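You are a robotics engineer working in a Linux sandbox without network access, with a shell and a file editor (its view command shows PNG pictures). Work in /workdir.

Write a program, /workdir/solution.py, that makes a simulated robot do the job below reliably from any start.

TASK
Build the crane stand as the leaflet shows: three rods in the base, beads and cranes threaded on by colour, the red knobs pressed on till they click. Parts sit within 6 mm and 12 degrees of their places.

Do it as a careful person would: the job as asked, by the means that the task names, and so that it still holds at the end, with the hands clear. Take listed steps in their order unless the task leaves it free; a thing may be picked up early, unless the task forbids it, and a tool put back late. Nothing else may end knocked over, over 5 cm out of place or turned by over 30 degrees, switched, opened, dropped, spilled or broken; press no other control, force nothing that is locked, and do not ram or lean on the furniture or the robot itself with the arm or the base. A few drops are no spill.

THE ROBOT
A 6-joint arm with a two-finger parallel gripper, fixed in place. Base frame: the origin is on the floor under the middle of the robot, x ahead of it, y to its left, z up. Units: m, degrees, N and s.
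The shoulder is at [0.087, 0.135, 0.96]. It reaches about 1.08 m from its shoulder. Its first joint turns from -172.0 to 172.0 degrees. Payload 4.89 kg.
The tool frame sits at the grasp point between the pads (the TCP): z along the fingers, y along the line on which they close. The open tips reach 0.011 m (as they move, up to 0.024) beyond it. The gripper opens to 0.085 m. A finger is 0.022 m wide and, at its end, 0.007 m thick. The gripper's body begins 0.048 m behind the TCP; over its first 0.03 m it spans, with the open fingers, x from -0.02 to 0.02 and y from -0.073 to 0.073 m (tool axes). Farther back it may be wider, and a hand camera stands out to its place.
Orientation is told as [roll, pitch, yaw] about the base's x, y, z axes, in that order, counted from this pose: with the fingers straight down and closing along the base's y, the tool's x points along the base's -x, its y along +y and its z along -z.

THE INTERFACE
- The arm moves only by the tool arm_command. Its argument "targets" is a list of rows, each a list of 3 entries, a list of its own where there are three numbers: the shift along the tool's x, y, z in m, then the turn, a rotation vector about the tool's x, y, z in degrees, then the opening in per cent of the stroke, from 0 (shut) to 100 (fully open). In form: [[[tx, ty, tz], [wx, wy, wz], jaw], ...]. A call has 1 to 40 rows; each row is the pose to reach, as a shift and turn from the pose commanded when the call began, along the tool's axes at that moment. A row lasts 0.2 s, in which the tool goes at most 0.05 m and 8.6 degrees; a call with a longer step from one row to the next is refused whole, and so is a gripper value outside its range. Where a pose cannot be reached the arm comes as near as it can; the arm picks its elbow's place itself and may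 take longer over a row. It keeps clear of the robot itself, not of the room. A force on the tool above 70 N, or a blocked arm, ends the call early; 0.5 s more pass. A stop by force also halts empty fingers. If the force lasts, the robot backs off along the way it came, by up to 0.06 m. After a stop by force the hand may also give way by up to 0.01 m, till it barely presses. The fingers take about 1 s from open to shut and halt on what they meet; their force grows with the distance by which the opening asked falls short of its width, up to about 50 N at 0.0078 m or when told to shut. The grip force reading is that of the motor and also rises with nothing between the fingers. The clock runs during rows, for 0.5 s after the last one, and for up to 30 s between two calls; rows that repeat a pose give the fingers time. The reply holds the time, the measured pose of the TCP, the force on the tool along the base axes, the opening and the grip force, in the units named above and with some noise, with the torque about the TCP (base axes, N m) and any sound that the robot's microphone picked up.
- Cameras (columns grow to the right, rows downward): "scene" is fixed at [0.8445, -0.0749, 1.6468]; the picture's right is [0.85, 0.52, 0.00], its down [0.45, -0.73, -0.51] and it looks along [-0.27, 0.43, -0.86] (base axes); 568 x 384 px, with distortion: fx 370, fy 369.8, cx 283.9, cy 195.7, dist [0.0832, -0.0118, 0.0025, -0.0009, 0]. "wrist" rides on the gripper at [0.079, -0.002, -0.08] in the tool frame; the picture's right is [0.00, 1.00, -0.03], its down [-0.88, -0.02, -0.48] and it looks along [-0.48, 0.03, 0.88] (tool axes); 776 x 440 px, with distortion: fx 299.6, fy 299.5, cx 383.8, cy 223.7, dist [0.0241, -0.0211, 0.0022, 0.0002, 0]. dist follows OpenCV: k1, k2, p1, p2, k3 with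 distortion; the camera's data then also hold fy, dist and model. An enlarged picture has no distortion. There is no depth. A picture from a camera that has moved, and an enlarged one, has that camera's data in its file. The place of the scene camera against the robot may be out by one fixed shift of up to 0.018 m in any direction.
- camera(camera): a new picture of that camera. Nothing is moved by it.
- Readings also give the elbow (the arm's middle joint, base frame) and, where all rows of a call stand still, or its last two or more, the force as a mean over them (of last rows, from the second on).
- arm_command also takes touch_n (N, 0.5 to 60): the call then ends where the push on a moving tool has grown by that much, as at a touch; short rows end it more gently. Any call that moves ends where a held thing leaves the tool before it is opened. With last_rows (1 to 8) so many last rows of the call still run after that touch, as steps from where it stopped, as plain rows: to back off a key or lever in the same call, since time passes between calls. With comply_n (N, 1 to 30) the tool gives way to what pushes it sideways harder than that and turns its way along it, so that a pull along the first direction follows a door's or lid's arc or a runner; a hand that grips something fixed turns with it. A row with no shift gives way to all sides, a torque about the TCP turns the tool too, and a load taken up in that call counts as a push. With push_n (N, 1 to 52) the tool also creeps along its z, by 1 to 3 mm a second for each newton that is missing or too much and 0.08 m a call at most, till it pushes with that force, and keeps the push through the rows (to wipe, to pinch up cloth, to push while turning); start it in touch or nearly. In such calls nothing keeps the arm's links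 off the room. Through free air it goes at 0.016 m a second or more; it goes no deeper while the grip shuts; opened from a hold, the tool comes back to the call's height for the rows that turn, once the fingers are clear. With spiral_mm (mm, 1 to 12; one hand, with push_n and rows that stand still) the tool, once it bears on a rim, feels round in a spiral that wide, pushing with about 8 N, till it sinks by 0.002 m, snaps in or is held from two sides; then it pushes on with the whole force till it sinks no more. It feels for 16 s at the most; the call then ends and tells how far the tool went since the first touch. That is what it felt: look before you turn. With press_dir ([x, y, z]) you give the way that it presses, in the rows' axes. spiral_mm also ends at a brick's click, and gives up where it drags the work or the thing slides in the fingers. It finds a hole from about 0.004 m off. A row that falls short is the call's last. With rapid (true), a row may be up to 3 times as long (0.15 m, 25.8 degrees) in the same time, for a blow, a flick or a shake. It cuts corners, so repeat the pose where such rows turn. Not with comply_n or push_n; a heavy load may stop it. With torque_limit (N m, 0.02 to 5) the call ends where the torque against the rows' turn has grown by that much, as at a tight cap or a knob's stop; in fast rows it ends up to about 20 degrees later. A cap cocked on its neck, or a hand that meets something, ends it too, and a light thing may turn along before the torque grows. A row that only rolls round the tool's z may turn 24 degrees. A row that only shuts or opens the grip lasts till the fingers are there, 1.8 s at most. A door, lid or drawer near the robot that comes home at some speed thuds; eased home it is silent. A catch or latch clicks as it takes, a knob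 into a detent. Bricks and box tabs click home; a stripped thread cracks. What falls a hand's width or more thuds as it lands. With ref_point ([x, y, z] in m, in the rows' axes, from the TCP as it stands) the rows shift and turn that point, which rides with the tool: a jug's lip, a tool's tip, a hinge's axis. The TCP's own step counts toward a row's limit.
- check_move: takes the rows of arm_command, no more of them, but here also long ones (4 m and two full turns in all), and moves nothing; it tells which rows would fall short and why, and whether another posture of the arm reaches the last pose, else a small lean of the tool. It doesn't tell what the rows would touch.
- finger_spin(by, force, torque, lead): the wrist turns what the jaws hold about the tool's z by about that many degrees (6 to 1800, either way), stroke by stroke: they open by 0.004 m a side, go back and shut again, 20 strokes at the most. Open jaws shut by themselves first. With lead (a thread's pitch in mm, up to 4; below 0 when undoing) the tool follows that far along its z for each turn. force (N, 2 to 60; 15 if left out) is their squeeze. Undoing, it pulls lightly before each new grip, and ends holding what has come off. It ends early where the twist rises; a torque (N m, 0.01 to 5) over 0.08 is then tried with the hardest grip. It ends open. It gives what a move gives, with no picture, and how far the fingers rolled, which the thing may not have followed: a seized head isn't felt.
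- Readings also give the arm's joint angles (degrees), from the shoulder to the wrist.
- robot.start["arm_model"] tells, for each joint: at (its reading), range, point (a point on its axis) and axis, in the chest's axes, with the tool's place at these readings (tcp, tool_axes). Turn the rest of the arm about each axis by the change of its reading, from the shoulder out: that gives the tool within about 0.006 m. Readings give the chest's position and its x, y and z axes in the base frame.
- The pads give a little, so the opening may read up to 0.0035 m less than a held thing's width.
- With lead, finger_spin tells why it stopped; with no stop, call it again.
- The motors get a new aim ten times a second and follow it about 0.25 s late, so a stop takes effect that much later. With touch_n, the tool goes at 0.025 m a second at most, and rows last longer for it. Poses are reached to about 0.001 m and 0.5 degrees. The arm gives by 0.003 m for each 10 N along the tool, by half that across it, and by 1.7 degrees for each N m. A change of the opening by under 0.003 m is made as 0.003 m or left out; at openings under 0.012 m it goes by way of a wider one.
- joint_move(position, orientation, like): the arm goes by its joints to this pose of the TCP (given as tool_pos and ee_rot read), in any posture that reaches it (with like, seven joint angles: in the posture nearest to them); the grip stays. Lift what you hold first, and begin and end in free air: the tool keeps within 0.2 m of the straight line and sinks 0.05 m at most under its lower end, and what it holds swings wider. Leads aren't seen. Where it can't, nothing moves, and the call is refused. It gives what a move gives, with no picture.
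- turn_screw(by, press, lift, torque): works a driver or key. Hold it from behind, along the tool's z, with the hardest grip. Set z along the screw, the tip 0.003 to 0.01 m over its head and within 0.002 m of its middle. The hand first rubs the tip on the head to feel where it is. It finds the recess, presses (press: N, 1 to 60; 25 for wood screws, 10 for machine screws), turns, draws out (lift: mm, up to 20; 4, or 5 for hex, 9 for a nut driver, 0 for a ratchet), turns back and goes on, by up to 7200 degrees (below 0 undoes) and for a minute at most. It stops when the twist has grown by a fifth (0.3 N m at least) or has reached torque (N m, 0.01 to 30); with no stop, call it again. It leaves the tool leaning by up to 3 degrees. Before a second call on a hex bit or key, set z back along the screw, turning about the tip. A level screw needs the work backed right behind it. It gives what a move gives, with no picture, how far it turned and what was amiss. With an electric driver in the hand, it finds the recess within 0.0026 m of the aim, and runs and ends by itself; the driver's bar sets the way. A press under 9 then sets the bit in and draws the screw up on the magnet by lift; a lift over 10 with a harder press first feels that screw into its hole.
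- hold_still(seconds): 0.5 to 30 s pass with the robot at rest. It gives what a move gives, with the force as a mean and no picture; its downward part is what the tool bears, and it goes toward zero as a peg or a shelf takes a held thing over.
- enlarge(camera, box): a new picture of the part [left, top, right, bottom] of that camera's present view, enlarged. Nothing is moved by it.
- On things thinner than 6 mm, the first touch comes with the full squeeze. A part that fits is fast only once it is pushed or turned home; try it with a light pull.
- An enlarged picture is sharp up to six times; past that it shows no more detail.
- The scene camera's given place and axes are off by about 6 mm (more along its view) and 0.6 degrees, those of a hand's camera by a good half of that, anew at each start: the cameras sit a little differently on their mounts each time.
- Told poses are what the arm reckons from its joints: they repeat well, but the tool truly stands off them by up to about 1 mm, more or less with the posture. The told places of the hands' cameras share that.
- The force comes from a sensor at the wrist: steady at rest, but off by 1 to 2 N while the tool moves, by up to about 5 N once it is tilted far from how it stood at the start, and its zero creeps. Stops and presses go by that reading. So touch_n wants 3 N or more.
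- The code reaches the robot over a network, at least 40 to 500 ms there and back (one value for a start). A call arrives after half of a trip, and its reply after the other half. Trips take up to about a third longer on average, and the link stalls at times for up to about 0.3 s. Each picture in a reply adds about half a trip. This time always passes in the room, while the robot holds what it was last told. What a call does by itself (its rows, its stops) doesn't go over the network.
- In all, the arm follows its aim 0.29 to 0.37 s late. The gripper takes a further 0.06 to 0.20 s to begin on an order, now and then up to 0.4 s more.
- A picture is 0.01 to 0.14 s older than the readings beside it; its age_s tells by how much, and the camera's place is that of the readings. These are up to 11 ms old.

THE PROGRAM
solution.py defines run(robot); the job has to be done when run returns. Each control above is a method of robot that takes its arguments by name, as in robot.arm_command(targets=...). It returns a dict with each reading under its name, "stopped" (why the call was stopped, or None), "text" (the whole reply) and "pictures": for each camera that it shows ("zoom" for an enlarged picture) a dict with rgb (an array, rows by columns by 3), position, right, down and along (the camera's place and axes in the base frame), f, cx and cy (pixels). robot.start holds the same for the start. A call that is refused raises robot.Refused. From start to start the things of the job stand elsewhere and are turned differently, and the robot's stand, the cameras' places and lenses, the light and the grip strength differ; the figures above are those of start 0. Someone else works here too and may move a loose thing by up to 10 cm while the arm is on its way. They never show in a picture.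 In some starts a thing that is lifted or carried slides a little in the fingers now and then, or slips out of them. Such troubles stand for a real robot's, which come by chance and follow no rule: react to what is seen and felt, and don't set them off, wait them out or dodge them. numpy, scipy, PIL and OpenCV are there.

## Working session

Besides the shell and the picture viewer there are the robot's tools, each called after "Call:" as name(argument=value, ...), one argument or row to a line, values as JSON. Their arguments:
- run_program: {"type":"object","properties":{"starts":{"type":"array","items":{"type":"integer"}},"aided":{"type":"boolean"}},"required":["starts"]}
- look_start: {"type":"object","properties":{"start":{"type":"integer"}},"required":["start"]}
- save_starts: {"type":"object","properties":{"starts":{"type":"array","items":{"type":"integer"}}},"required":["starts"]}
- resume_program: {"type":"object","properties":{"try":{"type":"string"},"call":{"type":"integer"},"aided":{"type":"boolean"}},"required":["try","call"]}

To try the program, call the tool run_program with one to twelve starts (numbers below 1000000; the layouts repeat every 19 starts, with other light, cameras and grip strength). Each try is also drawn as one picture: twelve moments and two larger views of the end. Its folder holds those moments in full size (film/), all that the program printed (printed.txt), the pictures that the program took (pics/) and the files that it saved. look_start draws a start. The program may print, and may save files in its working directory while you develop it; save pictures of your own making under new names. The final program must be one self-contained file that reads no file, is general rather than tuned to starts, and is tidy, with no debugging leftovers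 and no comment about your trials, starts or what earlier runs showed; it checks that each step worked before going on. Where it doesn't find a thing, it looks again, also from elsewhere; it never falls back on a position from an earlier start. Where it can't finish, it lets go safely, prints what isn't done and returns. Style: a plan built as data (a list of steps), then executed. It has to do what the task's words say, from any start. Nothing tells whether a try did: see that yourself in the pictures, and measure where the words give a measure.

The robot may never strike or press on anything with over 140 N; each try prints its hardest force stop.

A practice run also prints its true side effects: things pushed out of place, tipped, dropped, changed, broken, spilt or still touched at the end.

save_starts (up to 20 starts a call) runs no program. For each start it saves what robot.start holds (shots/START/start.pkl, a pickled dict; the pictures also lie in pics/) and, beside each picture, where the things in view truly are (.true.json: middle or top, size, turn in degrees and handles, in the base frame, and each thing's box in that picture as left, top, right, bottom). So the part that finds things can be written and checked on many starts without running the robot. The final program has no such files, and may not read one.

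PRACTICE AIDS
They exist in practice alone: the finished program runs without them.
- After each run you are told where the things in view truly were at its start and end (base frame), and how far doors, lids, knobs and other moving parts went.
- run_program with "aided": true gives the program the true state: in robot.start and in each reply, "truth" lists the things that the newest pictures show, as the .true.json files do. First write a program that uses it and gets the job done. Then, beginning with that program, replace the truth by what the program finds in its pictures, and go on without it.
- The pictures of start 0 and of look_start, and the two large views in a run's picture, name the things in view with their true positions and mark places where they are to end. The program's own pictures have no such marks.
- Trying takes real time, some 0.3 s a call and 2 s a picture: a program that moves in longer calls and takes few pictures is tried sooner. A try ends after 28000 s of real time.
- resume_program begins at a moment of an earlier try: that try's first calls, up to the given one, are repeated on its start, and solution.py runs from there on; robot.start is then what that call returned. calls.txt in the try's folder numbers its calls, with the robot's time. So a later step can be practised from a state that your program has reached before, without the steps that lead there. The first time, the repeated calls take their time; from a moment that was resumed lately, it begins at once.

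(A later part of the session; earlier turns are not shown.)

```bash
cd /workdir && cat src/f_arm.py src/g_bench.py
```

```text
# ---------------------------------------------------------------- the arm and its camera

WIDE_OPEN = 0.085
ROWS_PER_CALL = 40


class Kinematics:
    """The arm's joints for given poses of the hand, with the elbow up."""

    def __init__(self, start):
        model, chest = start["arm_model"], np.array(start["chest position"])
        points, axes = np.array(model["point"]) + chest, np.array(model["axis"])
        across = unit(axes[1])
        wrist = points[5] + axes[5] * ((points[6] - points[5]) @ axes[5])
        self.hub = points[0]
        self.upper, self.fore, self.link = (
            norm(np.cross(b - a, across))
            for a, b in ((points[1], points[3]), (points[3], points[4]), (points[4], wrist)))
        self.side = (wrist - self.hub) @ across
        self.hand = norm(np.array(model["tcp"]) + chest - wrist)
        self.limits = np.delete(model["range"], 2, 0) + (5, -5)
        self.limits[2] = (18, 150)
        self.limits[3] = (0, 235)
        self.limits[4] = (25, 155)

    def solve(self, hands):
        """The joint angles, and points along the wrist and the forearm."""
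        hands = np.reshape(hands, (-1, 4, 4))
        x, z = hands[:, :3, 0], hands[:, :3, 2]
        wrist = hands[:, :3, 3] - self.hand * z
        arm = wrist - self.hub
        q1 = bearing(arm) - np.degrees(np.arcsin(np.clip(self.side / norm(arm[:, :2]), -1, 1)))
        out, across = heading(q1), heading(q1 + 90)
        link = unit(np.cross(z, across))
        knuckle = wrist - self.link * link
        r, h = np.sum((knuckle - self.hub) * out, 1), knuckle[:, 2] - self.hub[2]
        bend = np.arccos(np.clip((r * r + h * h - self.upper ** 2 - self.fore ** 2)
                                 / (2 * self.upper * self.fore), -1, 1))
        lean = np.arctan2(r, h) - np.arctan2(self.fore * np.sin(bend),
                                             self.upper + self.fore * np.cos(bend))
        q4 = np.degrees(lean + bend + np.arctan2(link[:, 2], np.sum(link * out, 1)))
        q6 = np.degrees(np.arctan2(np.sum(np.cross(x, link) * z, 1), -np.sum(link * x, 1)))
        joints = np.stack([q1, np.degrees(lean), np.degrees(bend), q4, angle_between(across, z), q6], 1)
        elbow = self.hub + self.upper * (np.sin(lean)[:, None] * out + np.cos(lean)[:, None] * UP)
        forearm = np.linspace(knuckle - self.side * across, elbow, 6)
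        return joints, np.stack([wrist + 0.06 * z, wrist, knuckle, *forearm[:4]], 1)

    def reaches(self, hands):
        """Whether the arm can go through these poses, one after the other."""
        joints = self.solve(hands)[0]
        return bool(((joints > self.limits[:, 0]) & (joints < self.limits[:, 1])).all()
                    and (np.abs(np.diff(joints, axis=0)) < 70).all())

    def glide(self, a, b, step):
        """Poses from a to b that ease in and out and keep the wrist off its stop."""
        joints = self.solve([a, b])[0]
        spin = np.diff(joints[:, 0] - joints[:, 5])[0]
        level = [swing(T[:3, 2], -UP) @ T[:3, 1] for T in (a, b)]
        spin += wrap(bearing(level[1]) - bearing(level[0]) - spin)
        rest = turn_vector((turn(UP, spin) @ a)[:3, :3].T @ b[:3, :3])
        way = b[:3, 3] - a[:3, 3]
        count = int(np.ceil(max(norm(way) / step, (abs(spin) + norm(rest)) / 5.6, 1)))
        shares = np.arange(1, count + 1) / count
        return [pose(a[:3, 3] + way * t, (turn(UP, spin * t) @ a @ turn(rest, norm(rest) * t))[:3, :3])
                for t in shares ** 2 * (3 - 2 * shares)]


def straight(a, b, step):
    """Evenly spaced poses from a (left out) to b."""
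    rest, way = turn_vector(a[:3, :3].T @ b[:3, :3]), b[:3, 3] - a[:3, 3]
    count = int(np.ceil(max(norm(way) / step, norm(rest) / 4, 1)))
    return [shifted(a @ turn(rest, norm(rest) * t), way * t) for t in np.arange(1, count + 1) / count]


class Arm:
    """Moves the hand along poses in the base frame and keeps the newest readings."""

    def __init__(self, robot):
        self.robot, self.kinematics = robot, Kinematics(robot.start)
        self.at = self.gap = self.force = None
        self.clicks = 0
        self.note(robot.start)
        self.aim, self.opening = self.at, WIDE_OPEN

    def note(self, reply):
        axes = Rotation.from_euler("xyz", reply["ee_rot"], degrees=True).as_matrix()
        self.at = pose(reply["tool_pos"], axes @ np.diag([-1.0, 1.0, -1.0]))
        self.gap = reply["finger_gap"]
        self.force = np.array(reply.get("mean force", reply["force"]), float)
        self.listen(reply)

    def listen(self, reply):
        self.clicks += any(word in str(reply.get("heard")) for word in ("snap", "click"))
        return reply

    def follow(self, poses, **options):
        """Goes through the poses; True if something stopped the hand on the way."""
        for first in range(0, len(poses), ROWS_PER_CALL):
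            chunk = poses[first:first + ROWS_PER_CALL]
            rows = [[step[:3, 3].tolist(), turn_vector(step[:3, :3]).tolist(),
                     float(100 * self.opening / WIDE_OPEN)] for step in inverse(self.aim) @ chunk]
            reply = self.robot.arm_command(targets=rows, **options)
            self.note(reply)
            stopped = reply["stopped"]
            self.aim = self.at if stopped else chunk[-1]
            if stopped and "left the tool" in stopped:
                raise Slipped("it slipped out of the fingers")
            if stopped:
                return True
        return False

    def fly(self, poses):
        """Goes through free air, where the readings also tell what pose is commanded."""
        if self.follow(poses):
            raise Setback("the hand was stopped on its way")
        shift = self.at[:3, 3] - self.aim[:3, 3]
        twist = turn_vector(self.aim[:3, :3].T @ self.at[:3, :3])
        trust = 1.0 if norm(shift) > 1.5 * MM or norm(twist) > 0.8 else 0.2
        self.aim = shifted(self.aim @ turn(twist, trust * norm(twist)), trust * shift)

    def back_off(self):
        self.follow(straight(self.aim, self.aim @ pose(-0.05 * UP), 0.01))

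    def set_gap(self, gap):
        if abs(gap - self.opening) > 0.1 * MM:
            self.opening = float(np.clip(gap, 0, WIDE_OPEN))
            self.follow([self.aim] * 2)

    def holds(self):
        return self.gap > self.opening + 0.5 * MM

    def close_on(self, gap):
        """Whether the fingers meet something a little before this gap."""
        self.set_gap(gap)
        return self.holds() and self.gap < gap + 7 * MM


class Eye:
    """The wrist camera. Its true place on the hand is found from the look of the pads."""

    def __init__(self, robot, arm):
        self.robot, self.arm, self.lens = robot, arm, robot.start["pictures"]["wrist"]
        self.told_mounts = [inverse(arm.at) @ self.told(self.lens)]
        self.mount, self.cast = self.told_mounts[0], np.ones(3)
        self.size = np.array(self.lens["rgb"].shape[1::-1])

    @staticmethod
    def told(shot):
        axes = np.array([shot["right"], shot["down"], shot["along"]]).T
        return pose(shot["position"], Rotation.from_matrix(axes).as_matrix())

    def pixel(self, hand, point):
        """Where a point appears in the whole picture, and its depth."""
        p = apply(inverse(hand @ self.mount), point)
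        return self.lens["f"] * p[:2] / max(p[2], 1e-3) + (self.lens["cx"], self.lens["cy"]), p[2]

    def sees(self, hand, gap, point):
        pixel = self.pixel(hand, point)[0]
        around = apply(inverse(hand), point) + 3 * MM * np.vstack([np.eye(3), -np.eye(3)])
        return (((pixel > 25) & (pixel < self.size - 25)).all()
                and not finger_shape(round(gap, 3)).hides(self.mount[:3, 3], around).any())

    def shoot(self, point, field):
        if point is None:
            return self.arm.listen(self.robot.camera(camera="wrist"))["pictures"]["wrist"]
        pixel, depth = self.pixel(self.arm.at, point)
        half = self.size / 2 * np.clip(field * self.lens["f"] / depth / self.size[1], 1 / 6, 0.9)
        middle = np.clip(pixel, half, self.size - half)
        box = [int(v) for v in (*(middle - half), *(middle + half))]
        return self.arm.listen(self.robot.enlarge(camera="wrist", box=box))["pictures"]["zoom"]

    def take(self, point=None, field=None):
        """The whole view, or one that is `field` metres high round a point."""
        shot = self.shoot(point, field)
        self.told_mounts.append(inverse(self.arm.at) @ self.told(shot))
        mean = np.mean(self.told_mounts, 0)
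        hand = self.told(shot) @ inverse(pose(mean[:3, 3], Rotation.from_matrix(mean[:3, :3]).as_matrix()))
        return Picture(shot, hand @ self.mount, hand, self.arm.gap, self.cast)

    def calibrate(self):
        """Whether the pads were seen well enough."""
        pictures = []
        for gap, field in ((0.02, 0.05), (WIDE_OPEN, 0.085)):
            self.arm.set_gap(gap)
            shot = self.shoot(apply(self.arm.at, (0.011, 0, finger_reach(gap) - 0.019)), field)
            pictures.append(Picture(shot, self.told_mounts[0], pose(), self.arm.gap))
        pads = fit_pads(pictures)
        if pads.score > GOOD_FIT:
            self.mount = inverse(pads.place) @ self.told_mounts[0]
            self.cast = colour_cast(pictures[-1], pads.place)
        return pads.score > GOOD_FIT


# ---------------------------------------------------------------- what is known of the table

class Bench:
    """Where the things stand, and how far the hand stays from them."""

    def __init__(self, base, scale, leaflet):
        self.base, self.scale, self.leaflet = base, scale, leaflet
        self.base_shape, self.sheet = Shape(base_mesh(), scale), Shape(sheet_mesh())
        self.base_skin, self.sheet_skin = self.base_shape.surface(7 * MM), self.sheet.surface(12 * MM)
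        sorts = [Sort(kind, scale) for kind in ("rod", "bead", "knob", "ring", "peg")]
        sorts += [Sort("crane", scale, colour) for colour in CRANE_HUES]
        self.sorts = {sort.name: sort for sort in sorts}
        self.loose, self.stacks, self.clearings = [], [[], [], []], []
        self.extent = np.vstack([np.zeros(3), apply(base, self.base_shape.vertices),
                                 apply(leaflet, self.sheet.vertices)])

    def sorts_of(self, *kinds):
        return [sort for kind in kinds for sort in self.sorts.values() if sort.kind == kind]

    def mm(self, size):
        return size * MM * self.scale

    @property
    def table(self):
        return self.base[2, 3] - self.mm(BASE_SIZE[2])

    @property
    def built(self):
        return [part for stack in self.stacks for part in stack]

    def on_mat(self, point):
        return np.r_[point[:2], self.table + MAT_THICKNESS * MM]

    def over_base(self, points, margin_mm):
        offsets = np.abs(apply(inverse(self.base), points))
        return (offsets < self.mm(np.array(BASE_SIZE) / 2 + margin_mm))[..., :2].all(-1)

    def may_be_loose(self, part):
        """Whether a sighting lies above the table, outside the base, and is no part of the stand."""
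        ground = self.base[2, 3] if self.over_base(part.middle, -3) else self.table
        return (part.middle[2] > ground - 8 * MM
                and not any(built.sort is part.sort and overlap(built, part) for built in self.built))

    def has_strayed(self, part):
        """Whether a part has fallen over, or stands where it would get built in."""
        return not part.upright or norm(apply(self.base, self.base_skin) - part.middle).min() < 0.045

    def cranes_near(self, part, distance):
        return any(built.sort.kind == "crane" and norm(built.middle - part.middle) < distance
                   for built in self.built)

    def hole(self, post):
        if self.stacks[post]:
            return apply(self.stacks[post][0].place, self.mm(HOLE_DEPTH) * UP)
        return apply(self.base, (post - 1) * self.mm(HOLE_PITCH) * X_AXIS)

    def entry(self, post):
        """Where the next part goes in: the hole, or the tip of the rod in it."""
        if not self.stacks[post]:
            return self.hole(post)
        rod = self.stacks[post][0]
        return apply(rod.place, rod.sort.length * UP)

    def seat(self, sort, post):
        """Where the lower end of the next part belongs."""
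        hole, entry = self.hole(post), self.entry(post)
        if sort.kind in ("rod", "knob"):
            return entry - self.mm(HOLE_DEPTH if sort.kind == "rod" else KNOB_SET_DEPTH) * UP
        rise = self.mm(FOOT_LENGTH - HOLE_DEPTH) + sum(p.sort.length for p in self.stacks[post][1:])
        return hole + (entry - hole) * rise / (entry - hole)[2]

    def move_base(self, base):
        if base[:3, 0] @ self.base[:3, 0] < 0:
            base = base @ turn(UP, 180)
        for part in self.built:
            part.place = base @ inverse(self.base) @ part.place
        self.base = base

    def screens(self):
        """The big things, behind which no part is looked for."""
        printed = self.leaflet @ pose(7 * MM * Y_AXIS)
        return [(self.sheet, printed)] + [(part.sort.shape, part.place) for part in self.built]

    def props(self):
        """The base, set a little low so that it hides nothing that lies on it."""
        return [(self.base_shape, shifted(self.base, -4 * MM * UP))]

    def obstacles(self, *without, wingspan=1.0):
        """Points on everything but the given parts; the leaflet is given more room higher up.
        The cranes may be counted narrower than they are, since they turn aside at a touch."""
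        sheet = self.sheet_skin * 1.04 + 8 * MM * ramp(self.sheet_skin[:, 1:2], -0.04, 0.02) * UP
        narrowed = {"crane": (wingspan, wingspan, 1)}
        return np.vstack([apply(self.base, self.base_skin), apply(self.leaflet, sheet)] + [
            apply(part.place, part.sort.skin * narrowed.get(part.sort.kind, 1))
            for part in self.loose + self.built if part not in without])


def box_room(frame, boxes, cloud):
    """The least distance (0.03 at most) of boxes in a frame from points, and each box's bottom."""
    middles, halves = boxes.mean(1), np.diff(boxes, axis=1)[:, 0] / 2
    local = apply(inverse(frame), cloud)
    point, box = np.nonzero(cdist(local, middles) < norm(halves) + 0.03)
    return (norm(np.maximum(np.abs(local[point] - middles[box]) - halves[box], 0)).min(initial=0.03),
            apply(frame, middles)[:, 2] - halves @ np.abs(frame[2, :3]))


class Pilot:
    """Finds free poses and free ways for the hand."""

    BONE_RADIUS, TIGHTEST = 0.062, 100

    def __init__(self, arm, eye, bench):
        self.arm, self.eye, self.bench, self.kinematics = arm, eye, bench, arm.kinematics
        camera = eye.mount[:3, 3] / MM
        self.body = np.array([[(-20, -45, -78), (20, 45, -48)], [(-57, -45, -160), (45, 45, -78)],
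                              [(40, -22, -135), (camera[0], 22, -78)], [camera - 20, camera + 20]])

    def clearance(self, hand, gap, cloud, load=None):
        """The least distance of hand, wrist and load (a part in the tool frame) from the
        points, and of all but the fingertips from the mats; 0.03 at most."""
        mats = self.bench.table + MAT_THICKNESS * MM
        distance, bottoms = box_room(hand, np.concatenate([finger_boxes(gap), self.body]) * MM, cloud)
        bones = self.kinematics.solve(hand)[1][0]
        tall = cloud[cloud[:, 2] > bones[:, 2].min() - 0.1]
        rooms = [distance, np.delete(bottoms, FINGERTIP_BOXES).min() - mats,
                 cdist(tall, bones).min(initial=1) - self.BONE_RADIUS,
                 bones[:, 2].min() - self.BONE_RADIUS - self.bench.table]
        if load is not None:
            corners = load.sort.shape.vertices
            box = np.array([[corners.min(0), corners.max(0)]])
            distance, bottoms = box_room(hand @ load.place, box, cloud)
            rooms += [distance, bottoms[0] - mats]
        return min(rooms)

    def overreach(self, hand):
        """How far hand and wrist stand out of the part of the room that is known to be free."""
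        sides = heading(np.arange(0.0, 360, 15)).T
        points = np.vstack([apply(hand, self.eye.mount[:3, 3] * (0.5, 1, 1)), hand[:3, 3],
                            self.kinematics.solve(hand)[1][0, :3]])
        return max(((points @ sides).max(0) - (self.bench.extent @ sides).max(0)).max() - 0.06, 0)

    def route(self, goal, load):
        """A way from the present pose that is as low and direct as the things allow."""
        start, cloud, best = self.arm.aim, self.bench.obstacles(), (self.TIGHTEST, None)
        ends = [(end[:3, 3], self.clearance(end, self.arm.gap, cloud, load)) for end in (start, goal)]

        def tightness(hand):
            wanted = min(20 * MM, *(0.8 * room + 0.1 * norm(hand[:3, 3] - end) for end, room in ends))
            return max(wanted / max(self.clearance(hand, self.arm.gap, cloud, load), 0.02 * MM) - 1, 0)

        def corners(hand, height, pull, climb):
            """Up to a height and in toward the robot; straight up for as far as the climb."""
            rise = max(height - hand[2, 3], 0)
            inward = unit((self.kinematics.hub - hand[:3, 3]) * (1, 1, 0))
            return [hand, shifted(hand, min(rise, climb) * UP), shifted(hand, rise * UP + pull * inward)]

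        low = min(start[2, 3], goal[2, 3])
        bends = [(0, 0), *itertools.product((0.03, 0.08, 0.16, 0.26), (0, 0.14))]
        ways = [(low + rise, *bend) for rise in np.arange(0, 0.45, 0.03) for bend in bends]
        for way in sorted(ways, key=sum):
            stops = corners(start, *way) + corners(goal, *way)[::-1]
            legs = [(a, b) for a, b in zip(stops, stops[1:]) if not np.allclose(a, b, atol=1e-5)]
            probes = [hand for leg in legs for hand in self.kinematics.glide(*leg, 0.012)] + [goal]
            if not self.kinematics.reaches(probes[1:] + [goal]):
                continue
            for cost in itertools.accumulate(map(tightness, probes)):
                if cost > 0.9 * best[0]:
                    break
            else:
                best = cost, legs
            if best[0] < 0.1:
                break
        if best[1] is None:
            raise Setback("there is no free way for the hand")
        step = 0.03 if load is None else 0.02
        return [hand for a, b in best[1] for hand in self.kinematics.glide(a, b, step) + [b]] or [goal]

    def go(self, goal, load=None):
        self.arm.fly(self.route(goal, load))

    def is_free(self, hand, gap, cloud, load=None):
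        return self.kinematics.reaches(hand) and self.clearance(hand, gap, cloud, load) > 9 * MM

    def viewpoints(self, hand, gap, target, load=None):
        """Two free poses above this one, from which the target is seen from two sides."""
        cloud, found = self.bench.obstacles(), []
        across = unit(hand[:3, 1] * (1, 1, 0))
        back = np.cross(across, UP)
        for rise, ahead, side in itertools.product((0.012, 0.045, 0.09), (0.02, -0.025),
                                                   (0.035, -0.035, 0.085, -0.085)):
            view = shifted(hand, rise * UP + ahead * back + side * across)
            hidden = load is not None and load.sort.shape.hides(
                apply(inverse(load.place), self.eye.mount[:3, 3]),
                apply(inverse(view @ load.place), target + 4 * MM * np.vstack([np.eye(3), -np.eye(3)]))
            ).any()
            if hidden or not self.eye.sees(view, gap, target) or not self.is_free(view, gap, cloud, load):
                continue
            for other in found:
                if abs((view - other)[:3, 3] @ across) > 0.045:
                    return sorted([other, view], key=lambda T: norm((T - self.arm.aim)[:3, 3]))
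            found.append(view)
        return None

    def lookouts(self, point, distance, swerve=0, low=False):
        """Views of a point from left to right; the low ones show what lies under the cranes."""
        ways = ((-60, 40), (-20, 34), (20, 34), (60, 40)) if low else ((-40, 62), (0, 82), (40, 62))
        return [self.lookout(point, distance, side + swerve, elevation) for side, elevation in ways]

    def lookout(self, point, distance, side, elevation):
        """A free pose whose camera looks at a point from about this direction, or None."""
        cloud, homeward = self.bench.obstacles(), bearing(self.kinematics.hub - point)
        for aside, flatter, farther in itertools.product((0, 20, -20), (0, 12, -12, 24, -24), (1, 1.25)):
            around, slope = homeward + side + aside, np.radians(elevation - flatter)
            camera = point + distance * farther * (heading(around) * np.cos(slope) + UP * np.sin(slope))
            axes = hand_axes(around, elevation - flatter - 74)
            hand = pose(camera - axes @ self.eye.mount[:3, 3], axes)
            if self.is_free(hand, WIDE_OPEN, cloud) and not self.overreach(hand):
                return hand
        return None
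```

```bash
cd /workdir && cat src/h_plan.py
```

```text
# ---------------------------------------------------------------- choosing grips

# The point of a standing part's axis that is gripped (mm below its top), how far the
# fingertips reach past it at the most, and by how much the fingers squeeze.
GRIPS = {"rod": (18, 14, 3.6), "bead": (9.4, 11, 2), "crane": (4.5, 5, 2), "knob": (6.5, 9, 2)}
HOVER, LIFT = 14 * MM, 20 * MM
STEEPEST_TILT, DETOUR_COST = 62, 120


@dataclass
class Grip:
    """The hand on a part. It also holds when it stops short by the slack; with a skew
    (degrees), the part turns as the fingers close, so that its place is lost."""
    cost: float
    place: np.ndarray
    hand: np.ndarray
    slack: float
    skew: float = 0.0

    def held(self, hand):
        """The part's place in the tool frame once the pads have centred it."""
        place = inverse(hand) @ self.place
        axis = place[:3, 2]
        return place if self.skew else pose(place[:3, 3] * (1, 0, 1),
                                            swing(axis, axis * (1, 0, 1)) @ place[:3, :3])


@dataclass
class Grasp:
    """A grip with a free way in; `aside` is where the part must be set down for a better one."""
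    cost: float
    part: Part
    grip: Grip
    opening: float
    entry: np.ndarray
    aside: np.ndarray = None


@dataclass
class Shove:
    """The shut fingers come in from `entry` and push from `start` by way of `hand` to `end`."""
    cost: float
    hand: np.ndarray = None
    entry: np.ndarray = None
    start: np.ndarray = None
    end: np.ndarray = None


@dataclass
class Stance:
    """How the hand holds a part over a post; `hand` has the part's lower end at the origin."""
    cost: float
    hand: np.ndarray
    drop: float
    views: list


def top_grips(part):
    """Grips that come from the part's upper end."""
    sort = part.sort
    below, deepest, _ = np.multiply(GRIPS[sort.kind], MM)
    height = sort.length - below
    for side, tilt in itertools.product(range(0, 360, 15), (0, -10, 10, -20, 20, -30, 30, -42, 42)):
        askew = abs(wrap(2 * side)) / 2 if sort.kind == "crane" else 0
        cos, sin, _ = heading(abs(tilt))
        bite = min(deepest - 2.5 * MM * ramp(askew, 15, 45), (height - (3 + 11 * sin) * MM) / cos)
        hand = pose(height * UP, hand_axes(side, tilt)) @ pose((bite - finger_reach(sort.width)) * UP)
        yield Grip(0.3 * abs(tilt) + 0.5 * askew, part.place, part.place @ hand, min(bite - MM, 7 * MM))


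def low_grips(part):
    """Grips on a round part in any position, with the fingertips close to what it rests on.
    A lying rod is so thin that they go down until they touch."""
    sort, is_rod = part.sort, part.sort.kind == "rod"
    places = [part.place] + [part.place @ sort.end_over_end] * (sort.kind == "bead")
    shares = (0.7, 0.55, 0.85, 0.4, 0.25) if is_rod else (0.5,)
    for place, (rank, share), swerve, tilt, nudge in itertools.product(
            places, enumerate(shares), range(0, 360, 180 if is_rod else 15),
            (0, 20, -20, 32, -32, 45, -45, 56, 70), (0,) if is_rod else (0, 6, -6)):
        spot, side = apply(place, share * sort.length * UP), bearing(place[:3, 2]) + swerve
        axes, (cos, sin, _) = hand_axes(side, tilt), heading(abs(tilt))
        depth = min(spot[2] - part.lowest + (2.5 if is_rod else -1.5) * MM, 9 * MM)
        ahead = np.clip(depth / np.tan(np.radians(2 * abs(tilt) + 1)), -depth, 11 * MM * cos)
        tips = (spot + (np.sign(tilt) * (11 * MM * cos - ahead) + nudge * MM) * heading(side)
                + (11 * MM * sin - depth) * UP)
        skew = abs(angle_between(axes[:, 1], place[:3, 2]) - 90)
        yield Grip(4 * rank + 2 * abs(nudge) + 0.2 * min(skew, 90 - skew), place,
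                   pose(tips, axes) @ pose(-finger_reach(sort.width) * UP),
                   depth + 2 * MM - 0.3 * sort.width, skew * (skew > 10))


def pushing_hands(scale):
    """(cost, the hand's pose on a crane) with the shut fingertips at a wing, the tail or the neck.
    The narrow sides of the pads push most exactly."""
    limbs = (((0, 42, 18), 0), ((0, -42, 18), 0), ((-31, 0, 26), 15), ((27, 0, 24), 15))
    for (spot, cost), lean, swerve, roll in itertools.product(
            limbs, (20, 45, 60, 72), (0, 30, -30, 60, -60), (90, -90, 0, 180)):
        spot = np.multiply(spot, MM * scale)
        tips = pose(spot) @ turn(UP, bearing(spot) + swerve) @ turn(Y_AXIS, lean)
        yield (cost + abs(swerve) / 3 + 20 * (roll % 180 == 0),
               tips @ pose(axes=hand_axes(roll)) @ pose(-finger_reach(0) * UP))


def shoving_hands(part, spot, radius):
    """(cost, the way that the fingertips face, the way that they go, the hand) with the shut
    fingers at a spot of a part. Where they go askew, only their edge is behind the spot."""
    ends = np.array(list(itertools.product((-11, 11), (-7.5, 7.5), [0]))) * MM
    for side, lean, roll in itertools.product(range(0, 360, 15), (0, 25, 42, 55, 72), range(0, 360, 90)):
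        side += round(bearing(part.place[:3, 2]))
        tips = turn(UP, side) @ turn(Y_AXIS, lean) @ pose(axes=hand_axes(roll))
        corners = apply(tips, ends)
        hand = shifted(tips @ pose(-finger_reach(0) * UP),
                       np.r_[spot[:2], part.lowest + 4 * MM - corners[:, 2].min()])
        for face, skew in itertools.product(range(side, side + 360, 90), (0, 1, -1)):
            edge = heading(face + 90)
            if lean or not roll:
                yield (8 * abs(skew), heading(face), (face + 30 * skew) % 360,
                       shifted(hand, skew * ((corners @ edge).max() - radius / 2) * edge))


class Planner:
    """Chooses grips that are free and in reach both where a part lies and where it goes."""

    def __init__(self, pilot):
        self.pilot, self.bench, self.arm = pilot, pilot.bench, pilot.arm
        self.kinematics = pilot.kinematics
        self.tried = []

    def awkwardness(self, hand):
        roll = self.kinematics.solve(hand)[0][0, 5]
        change = norm(turn_vector(self.arm.aim[:3, :3].T @ hand[:3, :3]))
        nearby = norm((self.arm.aim - hand)[:2, 3]) < 0.1
        return (0.3 * angle_between(hand[:3, 2], -UP) + 0.03 * abs(roll) + 0.05 * change * nearby
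                + 500 * self.pilot.overreach(hand))

    def stance(self, load, post):
        """The best way to bring a part (in the tool frame) down on a post, or None."""
        bench, sort = self.bench, load.sort
        unseen = sort.kind == "rod" and not self.pilot.eye.sees(pose(), sort.width, load.place[:3, 3])
        if unseen or angle_between(load.place[:3, 2], -UP) > STEEPEST_TILT:
            return None
        entry, seat, rod = bench.entry(post), bench.seat(sort, post), bench.stacks[post][:1]
        cloud = bench.obstacles(*rod)
        shaft = apply(rod[0].place, rod[0].sort.skin) if rod else np.zeros((0, 3))
        spins = [bearing(bench.base[:3, 0])] if sort.kind == "crane" else range(0, 360, 15)
        hands = [turn(UP, spin) @ inverse(load.place) for spin in spins]
        costs = [self.awkwardness(shifted(hand, entry)) for hand in hands]

        def is_clear(hand):
            return (self.pilot.clearance(hand, sort.width + 8 * MM, cloud) > 3.5 * MM
                    and self.pilot.clearance(hand, sort.width + 4 * MM, shaft) > 3.5 * MM)

        for k in np.argsort(costs):
            above, way = shifted(hands[k], entry + HOVER * UP), line_points(entry, seat, 3 * MM)
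            if not self.kinematics.reaches([above, shifted(hands[k], seat)]):
                continue
            clear = list(itertools.takewhile(lambda p: is_clear(shifted(hands[k], p)), way))
            if len(clear) < min(len(way), 9):
                continue
            views = self.pilot.viewpoints(above, sort.width, entry, load)
            if views:
                drop = (clear[-1] - seat)[2]
                cost = costs[k] + (25 + drop / MM) * (sort.kind == "crane" and drop > 0)
                return Stance(cost, hands[k], drop, views)
        return None

    def setdown(self, load, hand):
        """A pose that leans like this one and puts a held part on a clearing, or None.
        If the part is left lying, the hand must be able to come at it from its top end."""
        pilot, cloud, options = self.pilot, self.bench.obstacles(), []
        for (rank, spot), spin in itertools.product(enumerate(self.bench.clearings), range(0, 360, 30)):
            turned = turn(UP, spin) @ hand
            part = Part(load.sort, turned @ load.place)
            there = shifted(turned, self.bench.on_mat(spot) - np.r_[part.middle[:2], part.lowest])
            if self.kinematics.reaches(there):
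                options.append((2 * rank + self.awkwardness(there), there))
        for _, there in sorted(options, key=lambda option: option[0]):
            part = Part(load.sort, there @ load.place)
            hands = [there, shifted(there, 0.06 * UP)]
            if not part.upright:
                hands.append(pose(part.middle + 0.02 * UP, hand_axes(bearing(-part.place[:3, 2]), 45)))
            axis = apply(part.place, line_points(0 * UP, load.sort.length * UP, 0.02))
            if (all(pilot.is_free(hand, 0.03, cloud) for hand in hands)
                    and norm(axis[:, None] - cloud).min() > (0.06 if load.sort.kind == "crane" else 0.04)):
                return there
        return None

    def detour(self, grip, load):
        """(cost, pose) for setting a part down where it is easier to take, best of all upright."""
        upright, kind = inverse(load.place), load.sort.kind
        ways = [(0, upright)] * (kind != "rod")
        ways += [(30, upright @ turn(Y_AXIS, tip)) for tip in (90, -90)] * (kind != "crane")
        for cost, hand in [(60, grip.hand)] if grip.skew else ways:
            there = self.setdown(load, hand) if angle_between(hand[:3, 2], -UP) < STEEPEST_TILT else None
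            if there is not None:
                return DETOUR_COST + cost, there
        return np.inf, None

    def way_in(self, grip, load, cloud):
        """(room, opening, the pose to come from): from above, or else along the fingers."""
        sort, hand, clearance = load.sort, grip.hand, self.pilot.clearance
        own = apply(grip.place, sort.skin)
        cloud = cloud[cloud[:, 2] > own[:, 2].min() + 2.5 * MM]

        def room_at(offset):
            there = shifted(hand, offset)
            return min(clearance(there, opening, cloud), 3 * clearance(there, opening, own))

        span = np.dot(heading(grip.skew), (sort.width, sort.length, 0))
        for opening in span + np.array([10, 7, 5]) * MM:
            room = room_at(0)
            if room > 6 * MM:
                break
        lowest = min(apply(hand, (x, 0, finger_reach(sort.width)))[2] for x in (-0.011, 0.011))
        above = (min(own[:, 2].max() - lowest, 0.035) + HOVER) * UP
        for back in above, 0.01 * UP - 0.07 * hand[:3, 2]:
            entry = shifted(hand, back)
            if room > MM and self.kinematics.reaches([shifted(entry, LIFT * UP), hand]):
                least = min(*map(room_at, line_points(0 * back, back, 0.01)),
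                            *(clearance(shifted(entry, rise * UP), opening, cloud, load)
                              for rise in np.arange(0, 0.13, 0.015)))
                if least > np.clip(room / 2, MM, 4 * MM):
                    return least, opening, entry
        return 0.0, opening, hand

    def failures(self, hand):
        """How often a grip like this one has been tried in vain."""
        return sum(norm(apply(hand, 0.02 * UP) - apply(other, 0.02 * UP)) < 0.014
                   and abs(hand[:3, 1] @ other[:3, 1]) > 0.8 for other in self.tried)

    def keeps_failing(self, part):
        """True after every second grip that has failed on a part that strayed."""
        return len(self.tried) % 3 == 2 and self.bench.has_strayed(part)

    def best_grasp(self, grips, part, post):
        sort, cloud, best = part.sort, self.bench.obstacles(part), None
        options = [(grip.cost + self.awkwardness(grip.hand) + 200 * self.failures(grip.hand), grip)
                   for grip in grips if self.kinematics.reaches(grip.hand)]
        for cost, grip in sorted(options, key=lambda option: option[0] + 200 * (option[1].skew > 0)):
            limit = best.cost - 4 if best else np.inf
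            if cost + DETOUR_COST * (grip.skew > 0) > limit:
                continue
            load = Part(sort, grip.held(grip.hand))
            room, opening, entry = self.way_in(grip, load, cloud)
            cost += 6 * max(7 - room / MM, 0)
            if room < MM or cost > limit:
                continue
            stance = None if grip.skew else self.stance(load, post)
            if not stance and cost + DETOUR_COST > limit:
                continue
            extra, aside = (stance.cost, None) if stance else self.detour(grip, load)
            if cost + extra < limit:
                best = Grasp(cost + extra, part, grip, opening, entry, aside)
        return best

    def grasp(self, part, post):
        """The best way to take a part that is to go on a post, or None."""
        is_crane = part.sort.kind == "crane"
        grasp = self.best_grasp(top_grips(part), part, post) if is_crane or part.upright else None
        return grasp if grasp or is_crane else self.best_grasp(low_grips(part), part, post)

    def press(self, knob):
        """The pose in which the shut fingertips rest on a knob, or None."""
        top, cloud = apply(knob.place, knob.sort.length * UP), self.bench.obstacles(knob)
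        for tilt, side in itertools.product((0, -8, -16, -28), (0, 45, -45, 90, -90)):
            tips = pose(top, hand_axes(bearing(self.kinematics.hub - top) + side, tilt))
            hand = tips @ pose((-9 * MM * (tilt != 0), 0, -finger_reach(0)))
            if all(self.pilot.is_free(shifted(hand, rise * UP), 0, cloud) for rise in (0, 0.03)):
                return hand
        return None

    def stroke(self, crane, angle):
        """Poses in which the shut fingers come in, push a crane round its rod by as much
        of an angle as there is room for, and leave; or None."""
        pilot, cloud, best = self.pilot, self.bench.obstacles(crane), (np.inf, None)
        own = apply(crane.place, crane.sort.shape.surface(MM))

        def carried(hand, degrees, back=0.0):
            return crane.place @ turn(UP, np.sign(angle) * degrees) @ hand @ pose(-back * UP)

        def is_free(hand):
            return self.kinematics.reaches(hand) and pilot.clearance(hand, 0, cloud) > 4 * MM

        options = [(cost + self.awkwardness(carried(hand, 0)), hand)
                   for cost, hand in pushing_hands(self.bench.scale)]
        for cost, hand in sorted(options, key=lambda option: option[0]):
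            if cost > best[0] or not self.kinematics.reaches(carried(hand, -25)):
                continue
            touch = next((a for a in range(0, -50, -1) if pilot.clearance(carried(hand, a), 0, own) > 0), 0)
            backs = np.linspace(0.05, 0, 9)
            poses = [carried(hand, touch - 8, back) for back in backs]
            if not touch or pilot.clearance(poses[-1], 0, own) < 2 * MM or not all(map(is_free, poses)):
                continue
            turns = list(itertools.takewhile(lambda a: is_free(carried(hand, touch + a)),
                                             line_points([-6], [abs(angle) + 2.5], 2.5)[:, 0]))
            if turns and turns[-1] > 3:
                poses += [carried(hand, touch + a) for a in turns + turns[-1:] * 2]
                poses += [carried(hand, touch + turns[-1] - 8, back) for back in [0, *backs[::-1]]]
                if cost + abs(angle) - turns[-1] < best[0] and self.kinematics.reaches(poses):
                    best = cost + abs(angle) - turns[-1], poses
        return best[1]

    def shove(self, part):
        """How the shut fingers can push a part toward open ground, or None."""
        bench, clearance, is_rod = self.bench, self.pilot.clearance, part.sort.kind == "rod"
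        spot, radius = part.place[:3, 3] if is_rod else part.middle, part.sort.width / (2 - is_rod)
        cloud, own = bench.obstacles(part, wingspan=0.75), apply(part.place, part.sort.skin)
        walls = cloud[(cloud[:, 2] > part.lowest + 4 * MM) & (norm(cloud - spot) < 0.3)]
        everything, best = bench.obstacles(), Shove(np.inf)

        @lru_cache
        def gains(direction):
            """How much better the part is placed after each 5 mm that it can go."""
            way = spot + np.arange(0, 0.061, 0.005)[:, None] * heading(direction)
            room = cdist(way, walls).min(1, initial=1)
            openness = (cdist(way[:, :2], walls[:, :2]) - (walls[:, 2] - spot[2]) / 2).min(1, initial=0.03)
            merit = (openness + 0.15 * norm(way - spot) - 0.02 * bench.over_base(way, 2)) / MM
            return (merit - merit[0])[np.cumprod(room > min(room[0], radius) - MM) > 0]

        def is_free(hand):
            return clearance(hand, 0, cloud) > 1.5 * MM

        def is_way_in(entry, start):
            return self.pilot.is_free(entry, 0, everything) and all(
                is_free(hand) and clearance(hand, 0, own) > 0 for hand in straight(start, entry, 0.007))

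        options = [(cost + self.awkwardness(hand) / 2 + 200 * self.failures(hand), face, direction, hand)
                   for cost, face, direction, hand in shoving_hands(part, spot, radius)
                   if gains(direction).max() > 4 and self.kinematics.reaches(hand)]
        for cost, face, direction, hand in sorted(options, key=lambda o: o[0] - gains(o[2]).max()):
            if cost - gains(direction).max() > best.cost - 5 or not is_free(shifted(hand, -0.015 * face)):
                continue
            behind = [shifted(hand, -back * face) for back in np.arange(0.01, 0.07, 0.003)]
            start = next((there for there in behind if clearance(there, 0, own) > 3 * MM), hand)
            way = [shifted(start, 0.005 * k * heading(direction)) for k in range(14)]
            gain = gains(direction)[:max(len(list(itertools.takewhile(is_free, way))) - 1, 1)]
            end = way[gain.argmax() + 1]
            for entry in shifted(start, 0.05 * UP), start @ pose(-0.1 * UP):
                if (gain.max() > max(4, cost - best.cost) and self.kinematics.reaches([start, end])
                        and is_way_in(entry, start)):
                    best = Shove(cost - gain.max() - 1, hand, entry, start, end)
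        return None if best.hand is None else best


def focus(part):
    """The point of a part that matters for the grip."""
    return apply(part.place, part.sort.length * UP * (0.88 if part.sort.kind == "rod" else 0.6))
```

```bash
cd /workdir && cat src/i_scout.py; cat sum2.sh; cat tr.sh
```

```text
# ---------------------------------------------------------------- looking round

KIT = {"rod": 3, "bead": 6, "knob": 3, "crane": 1, "ring": 3, "peg": 12}
CLOSE_FIELD = {"rod": 0.075, "bead": 0.065, "knob": 0.065, "crane": 0.125}


def look_over_table(arm, eye, scene, span, height):
    """Pictures along an arc round the place that the scene camera is aimed at, two more
    that look out over it, and that place."""
    hub, along = arm.kinematics.hub * (1, 1, 0), np.array(scene["along"])
    aimed_at = scene["position"] + along * (height - 0.45 - scene["position"][2]) / along[2]
    ahead = bearing(aimed_at - hub)

    def picture(side, tilt, level):
        axes = hand_axes(ahead + side + 180, tilt)
        camera = hub + 0.5 * heading(ahead + side) + level * UP
        arm.fly(arm.kinematics.glide(arm.aim, pose(camera - axes @ eye.mount[:3, 3], axes), 0.03))
        return eye.take()

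    return ([picture(side, 2, height) for side in range(-span, span + 1, 15)],
            [picture(side, -32, height - 0.05) for side in (16, 0)], hub + 0.72 * heading(ahead))


def survey(arm, eye, scene):
    """Finds the base and the leaflet."""
    start_height = arm.aim[2, 3]
    for _ in range(3):
        arm.fly(arm.kinematics.glide(arm.aim, shifted(arm.aim, 0.04 * UP), 0.03))
        if eye.calibrate():
            break
    else:
        raise CannotFinish("the wrist camera does not show the fingers")
    for span, rise in ((30, 0.18), (45, 0.24), (60, 0.15)):
        overview, outward, centre = look_over_table(arm, eye, scene, span, start_height + rise)
        centre[2] = rough_level(overview, centre) + 11 * MM
        base = find_base(overview, centre, 0.015 * span)
        leaflet = base and find_leaflet(overview + outward, base.place[2, 3] - BASE_SIZE[2] * MM)
        if leaflet is not None:
            facing = turn(UP, 0 if base.place[:3, 0] @ leaflet[:3, 0] > 0 else 180)
            return Bench(base.place @ facing, base.scale, leaflet), overview
    raise CannotFinish("the base and the leaflet were not both found")


class Scout:
    """Keeps the knowledge of the table up to date."""

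    def __init__(self, pilot):
        self.pilot, self.bench, self.arm, self.eye = pilot, pilot.bench, pilot.arm, pilot.eye
        self.searched, self.lost = [], []

    def pictures_from(self, views, point, field, load=None):
        pictures = []
        for view in views:
            if view is not None:
                self.pilot.go(view, load)
                pictures.append(self.eye.take(point, field))
        return pictures

    def read_colours(self):
        bench = self.bench
        for side, elevation in ((0, 50), (20, 40), (-20, 40), (0, 65)):
            middle = apply(bench.leaflet, (-0.085, 0.01, 0))
            view = self.pilot.lookout(middle, 0.48, side, elevation)
            for picture in self.pictures_from([view], middle, 0.25):
                leaflet, colours = read_leaflet(picture, bench.leaflet, bench.table)
                if colours:
                    bench.leaflet = leaflet
                    return colours
        raise CannotFinish("the colours on the leaflet could not be read")

    def known(self, sort):
        return [part for part in self.bench.loose if part.sort is sort]

    def unbuilt(self, sort):
        return KIT[sort.kind] - sum(part.sort is sort for part in self.bench.built)

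    def was_lost(self, part):
        """Whether a part has been sought in vain at this very place."""
        return any(other.sort is part.sort and overlap(part, other) for other in self.lost)

    def register(self, pictures, centre, radius, sorts, fallen=False):
        """Notes the parts in the pictures; clear new sightings displace the others."""
        bench = self.bench
        rises = np.linspace(bench.table, bench.base[2, 3], 4) - centre[2] if fallen else (0,)
        for sort in filter(self.unbuilt, sorts):
            screens = bench.screens() + [(part.sort.shape, part.place) for part in bench.loose
                                         if part.sort.kind == "crane" != sort.kind]
            older = sorted(self.known(sort), key=lambda part: -norm(part.middle - centre))
            expected = [part for part in older if norm(part.middle - centre) < radius
                        and all(picture.shows(part.middle)[0] for picture in pictures)]
            seen = []
            finder = Finder(sort, pictures, centre, radius, screens, bench.props())
            for fit in finder.find(expected, rises, fallen):
                part = Part(sort, fit.place, fit.evidence > CLEAR_EVIDENCE)
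                if not bench.may_be_loose(part):
                    continue
                part.sure |= any(other.sure for other in older if overlap(other, part))
                older = [other for other in older if not overlap(other, part)]
                seen += [part] if part.sure or not self.was_lost(part) else []
            for part in expected:
                part.sure = False
            kept = sorted(seen + older, key=lambda part: not part.sure)[:self.unbuilt(sort)]
            bench.loose = [part for part in bench.loose if part.sort is not sort] + kept
        bench.extent = np.vstack([bench.extent] + [part.middle for part in bench.loose if part.sure])

    def search(self, point):
        """Looks closely at the table round a point, each time from other sides."""
        bench, centre = self.bench, self.bench.on_mat(point)
        visits = sum(norm(centre - other) < 0.05 for other in self.searched)
        self.searched.append(centre)
        self.arm.set_gap(WIDE_OPEN)
        low = visits % 2 and bench.over_base(centre, 60)
        views = self.pilot.lookouts(centre, (0.4, 0.32)[visits % 2], (0, 25, -25)[visits % 3], low)
        pictures = self.pictures_from(views, centre, 0.35)
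        if len(pictures) > 1:
            sorts = bench.sorts_of("crane", "rod", "bead", "knob")
            self.register(pictures, centre, 0.22, sorts + bench.sorts_of("ring", "peg"))
            self.register(pictures, centre, 0.22, self.missing(sorts), fallen=True)

    def missing(self, sorts):
        return [sort for sort in sorts
                if sum(part.sure for part in self.known(sort)) < self.unbuilt(sort)]

    def search_for(self, sorts, point, most):
        """Searches at the point, at unsure sightings and ever farther off until none is missing."""
        bench, hub = self.bench, self.arm.kinematics.hub * (1, 1, 0)
        ahead = bearing(bench.base[:3, 3] - hub)
        places = [hub + radius * heading(ahead + side) for radius, step in ((0.62, 20), (0.86, 16))
                  for side in np.arange(-3, 4) * step]
        places += [bench.hole(post) for post in (0, 0, 2, 2) if len(bench.stacks[0]) > 2]
        places = [point] + sorted(places, key=lambda place: norm((place - point)[:2]))
        first = len(self.searched)
        while self.missing(sorts) and places and len(self.searched) < first + most:
            hints = [part.middle for sort in self.missing(sorts) for part in self.known(sort)
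                     if not part.sure and all(norm((part.middle - other)[:2]) > 0.08
                                              for other in [point] + self.searched[first:])]
            self.search(hints[0] if hints and len(self.searched) > first else places.pop(0))

    def take_stock(self, overview):
        bench = self.bench
        self.register(overview, bench.on_mat(bench.base[:3, 3]), 0.65,
                      bench.sorts_of("crane", "knob", "bead", "ring"))
        for kinds in (("rod", "bead", "knob", "ring"), ("crane",)):
            middles = [part.middle for part in bench.loose if part.sort.kind in kinds]
            self.search_for(bench.sorts_of(*kinds[:3]), np.mean(middles or [bench.base[:3, 3]], 0), 5)
        things = np.vstack([apply(bench.base, bench.base_skin)]
                           + [apply(part.place, part.sort.skin) for part in bench.loose])
        bench.clearings = find_clearings(overview, bench.on_mat(bench.base[:3, 3]), things)

    def find_base_again(self, load=None):
        bench = self.bench
        middle = bench.base[:3, 3]
        views = [self.pilot.lookout(middle, 0.46, side, 66) for side in (-40, 0, 40)]
        pictures = self.pictures_from(views, middle, 0.55, load)
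        fit = find_base(pictures, middle, 0.35) if len(pictures) > 1 else None
        if fit:
            bench.move_base(shifted(fit.place, (middle[2] - fit.place[2, 3]) * UP))

    def fit_in_place(self, part, pictures):
        """The fit of a part that is thought to sit on a rod, turned any way."""
        sort, frame = part.sort, pose(part.middle)
        others = [(other.sort.shape, other.place) for other in self.bench.built
                  if other is not part and other.sort.kind != "rod" and other.middle[2] > part.middle[2]]
        rough, sharp = ([Match(sort.shape, p.coarse(part.middle, detail), sort.hue, others)
                         for p in pictures] for detail in (1.3, 3.5))
        spins, turn_sd = (range(0, 180, 12), (1, 1, 10)) if sort.kind == "crane" else ([0], 0)
        shift_sd = np.array([2, 2, 2 if len(pictures) > 1 else 0.02]) * MM
        fit = max((refine(rough, part.place @ turn(UP, spin), shift_sd, turn_sd, (7, 4, 2), frame)
                   for spin in spins), key=lambda fit: fit.evidence)
        ways = Part(sort, fit.place).lookalikes() if sort.kind == "crane" else [fit.place]
        fit = max((refine(sharp, way, shift_sd, turn_sd, (4, 3, 2), frame) for way in ways),
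                  key=lambda fit: fit.evidence)
        if fit.score < GOOD_FIT or norm((fit.place - part.place)[:3, 3]) > 6 * MM:
            return None
        part.place = pose(part.place[:3, 3]) @ turn(UP, bearing(fit.place[:3, 0]))
        return fit

    def view_posts(self, posts, sides, elevation):
        """For each of these posts, pictures from the nearer long side of the stand."""
        bench, shots = self.bench, []
        points = [bench.hole(post) + bench.mm(75) * UP for post in posts]
        middle = np.mean(points, 0)
        front = wrap(2 * (bearing(bench.base[:3, 1]) - bearing(self.arm.kinematics.hub - middle))) / 2
        for side in sides:
            view = self.pilot.lookout(middle, 0.28, np.clip(front, -65, 65) + side, elevation)
            if view is not None:
                self.pilot.go(view)
                shots.append([self.eye.take(point, 0.17) for point in points])
        return [[row[k] for row in shots] for k in range(len(posts))]

    def sees_in_place(self, part, pictures):
        if part.sort.kind != "rod":
            return self.fit_in_place(part, pictures) is not None
        tip = part.place @ pose(part.sort.length * UP)
        fit = measure_tip(tip, 30, pictures, np.array([5, 5, 0]) * MM)
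        return fit.score > FAIR_FIT

    def sight_cranes(self, elevation):
        """For each crane on the stand, the turn that would make it face as the leaflet shows."""
        bench, turns = self.bench, {}
        for stack, pictures in zip(bench.stacks, self.view_posts(range(3), (-22, 22), elevation)):
            for crane in [part for part in stack[::-1] if part.sort.kind == "crane"]:
                if not self.sees_in_place(crane, pictures):
                    self.find_base_again()
                    raise Setback(f"the {crane.sort.name} is not seen in its place")
                turns[crane] = wrap(bearing(bench.base[:3, 0]) - bearing(crane.place[:3, 0]))
        return turns

    def sight_cranes_near(self, part):
        """A part that fell by the stand may have turned the cranes."""
        if self.bench.cranes_near(part, 0.13):
            with suppress(Setback):
                self.sight_cranes(40)

    def sight_post(self, post, pictures):
        """Measures where the next part goes in; False if that is not seen where expected."""
        bench, stack = self.bench, self.bench.stacks[post]
        entry = bench.entry(post)
        if not stack:
            fit = measure_shape(Shape(hole_mesh(), bench.scale), None, pose(entry), pictures, 8 * MM)
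            if fit.worst > FAIR_FIT:
                bench.base = shifted(bench.base, fit.place[:3, 3] - entry)
            return fit.worst > FAIR_FIT
        rod, reach = stack[0], np.array([6, 6, 1.5]) * MM
        bare = (entry - bench.seat(bench.sorts["bead"], post))[2]
        if bare < 0.02:
            crane = self.fit_in_place(stack[-1], pictures)
            if crane is None:
                return False
            top = apply(crane.place, stack[-1].sort.length * UP)
            entry, reach = top + bare * rod.place[:3, 2], np.full(3, 1.5 * MM)
        fit = measure_tip(pose(entry, rod.place[:3, :3]), min(bare / MM - 2, 30), pictures, reach)
        if fit.worst > FAIR_FIT:
            entry = fit.place[:3, 3]
        elif bare >= 0.02:
            return False
        axis = unit(entry - rod.place[:3, 3])
        rod.place = pose(entry - rod.sort.length * axis, swing(UP, axis))
        return True

    def sight_load(self, load):
        """Measures how the part sits in the fingers, where it may have slid."""
        picture = self.eye.take(apply(self.arm.at @ load.place, 0.015 * UP),
                                0.075 if load.sort.kind in ("rod", "crane") else 0.055)
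        load.place = fit_in_hand(load, picture)
        if load.sort.kind == "knob":
            find_bore(load, picture.in_frame(picture.hand))

    def sight_bore(self, knob, pictures):
        """Learns which end of a knob is bored: from these pictures, else from a look at an end."""
        side = wrap(2 * (bearing(knob.place[:3, 2]) - bearing(self.arm.kinematics.hub - knob.middle))) / 2
        ends = (picture for end in (0, 180) for picture in self.pictures_from(
            [self.pilot.lookout(knob.middle, 0.22, side + end, 42)], knob.middle, 0.125))
        return any(find_bore(knob, picture) for picture in itertools.chain(pictures, ends))

    def note_touch(self, rod, sunk):
        """The foot of a held rod met the base when it was thought to be sunk this far.
        That tells how far it is along the camera's line of sight."""
        foot = rod.place[:3, 3]
        ray = foot - self.eye.mount[:3, 3]
        rod.place = swung_to(rod, foot + ray * sunk / (self.arm.at[2, :3] @ ray))


#!/bin/bash
for d in runs/$1_*; do echo "== $(basename $d) $(grep -o "colours.*" $d/trace.txt | tr -d "',[]" | cut -c9-) snaps $(grep -c snap $d/trace.txt) strokes $(grep -c 'stroke ' $d/trace.txt)"; grep -E '>>|DROP|set down|SLID|FLIP|Error' $d/trace.txt | grep -v 'on purpose\|is built\.' | sed -E 's/ +/ /g; s/\.[0-9]+//g' | cut -c1-110 | awk '{k=$0; sub(/^\[[0-9]+ [0-9]+s\]/,"",k); if(k==p){n++}else{if(n)print "   x"n+1; n=0; print}; p=k}'; done
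#!/bin/bash
# tr.sh RUN from to [grep]
awk -F'[][ ]' -v a=${2:-0} -v b=${3:-99999} '!/^\[/ || ($2>=a && $2<=b)' runs/$1/trace.txt | grep -E "${4:-.}" | sed -E 's/: the force on the tool changed by as much as was aske? None//; s/ +/ /g' | cut -c1-${5:-125}
```

```bash
cd /workdir && grep -l "Stopped" runs/029_*/printed.txt runs/030_*/printed.txt; for f in runs/029_*/printed.txt runs/030_*/printed.txt; do grep -H -i "slipped\|no longer" $f; done
```

```text
runs/029_start2011/printed.txt
runs/030_start2023/printed.txt
```

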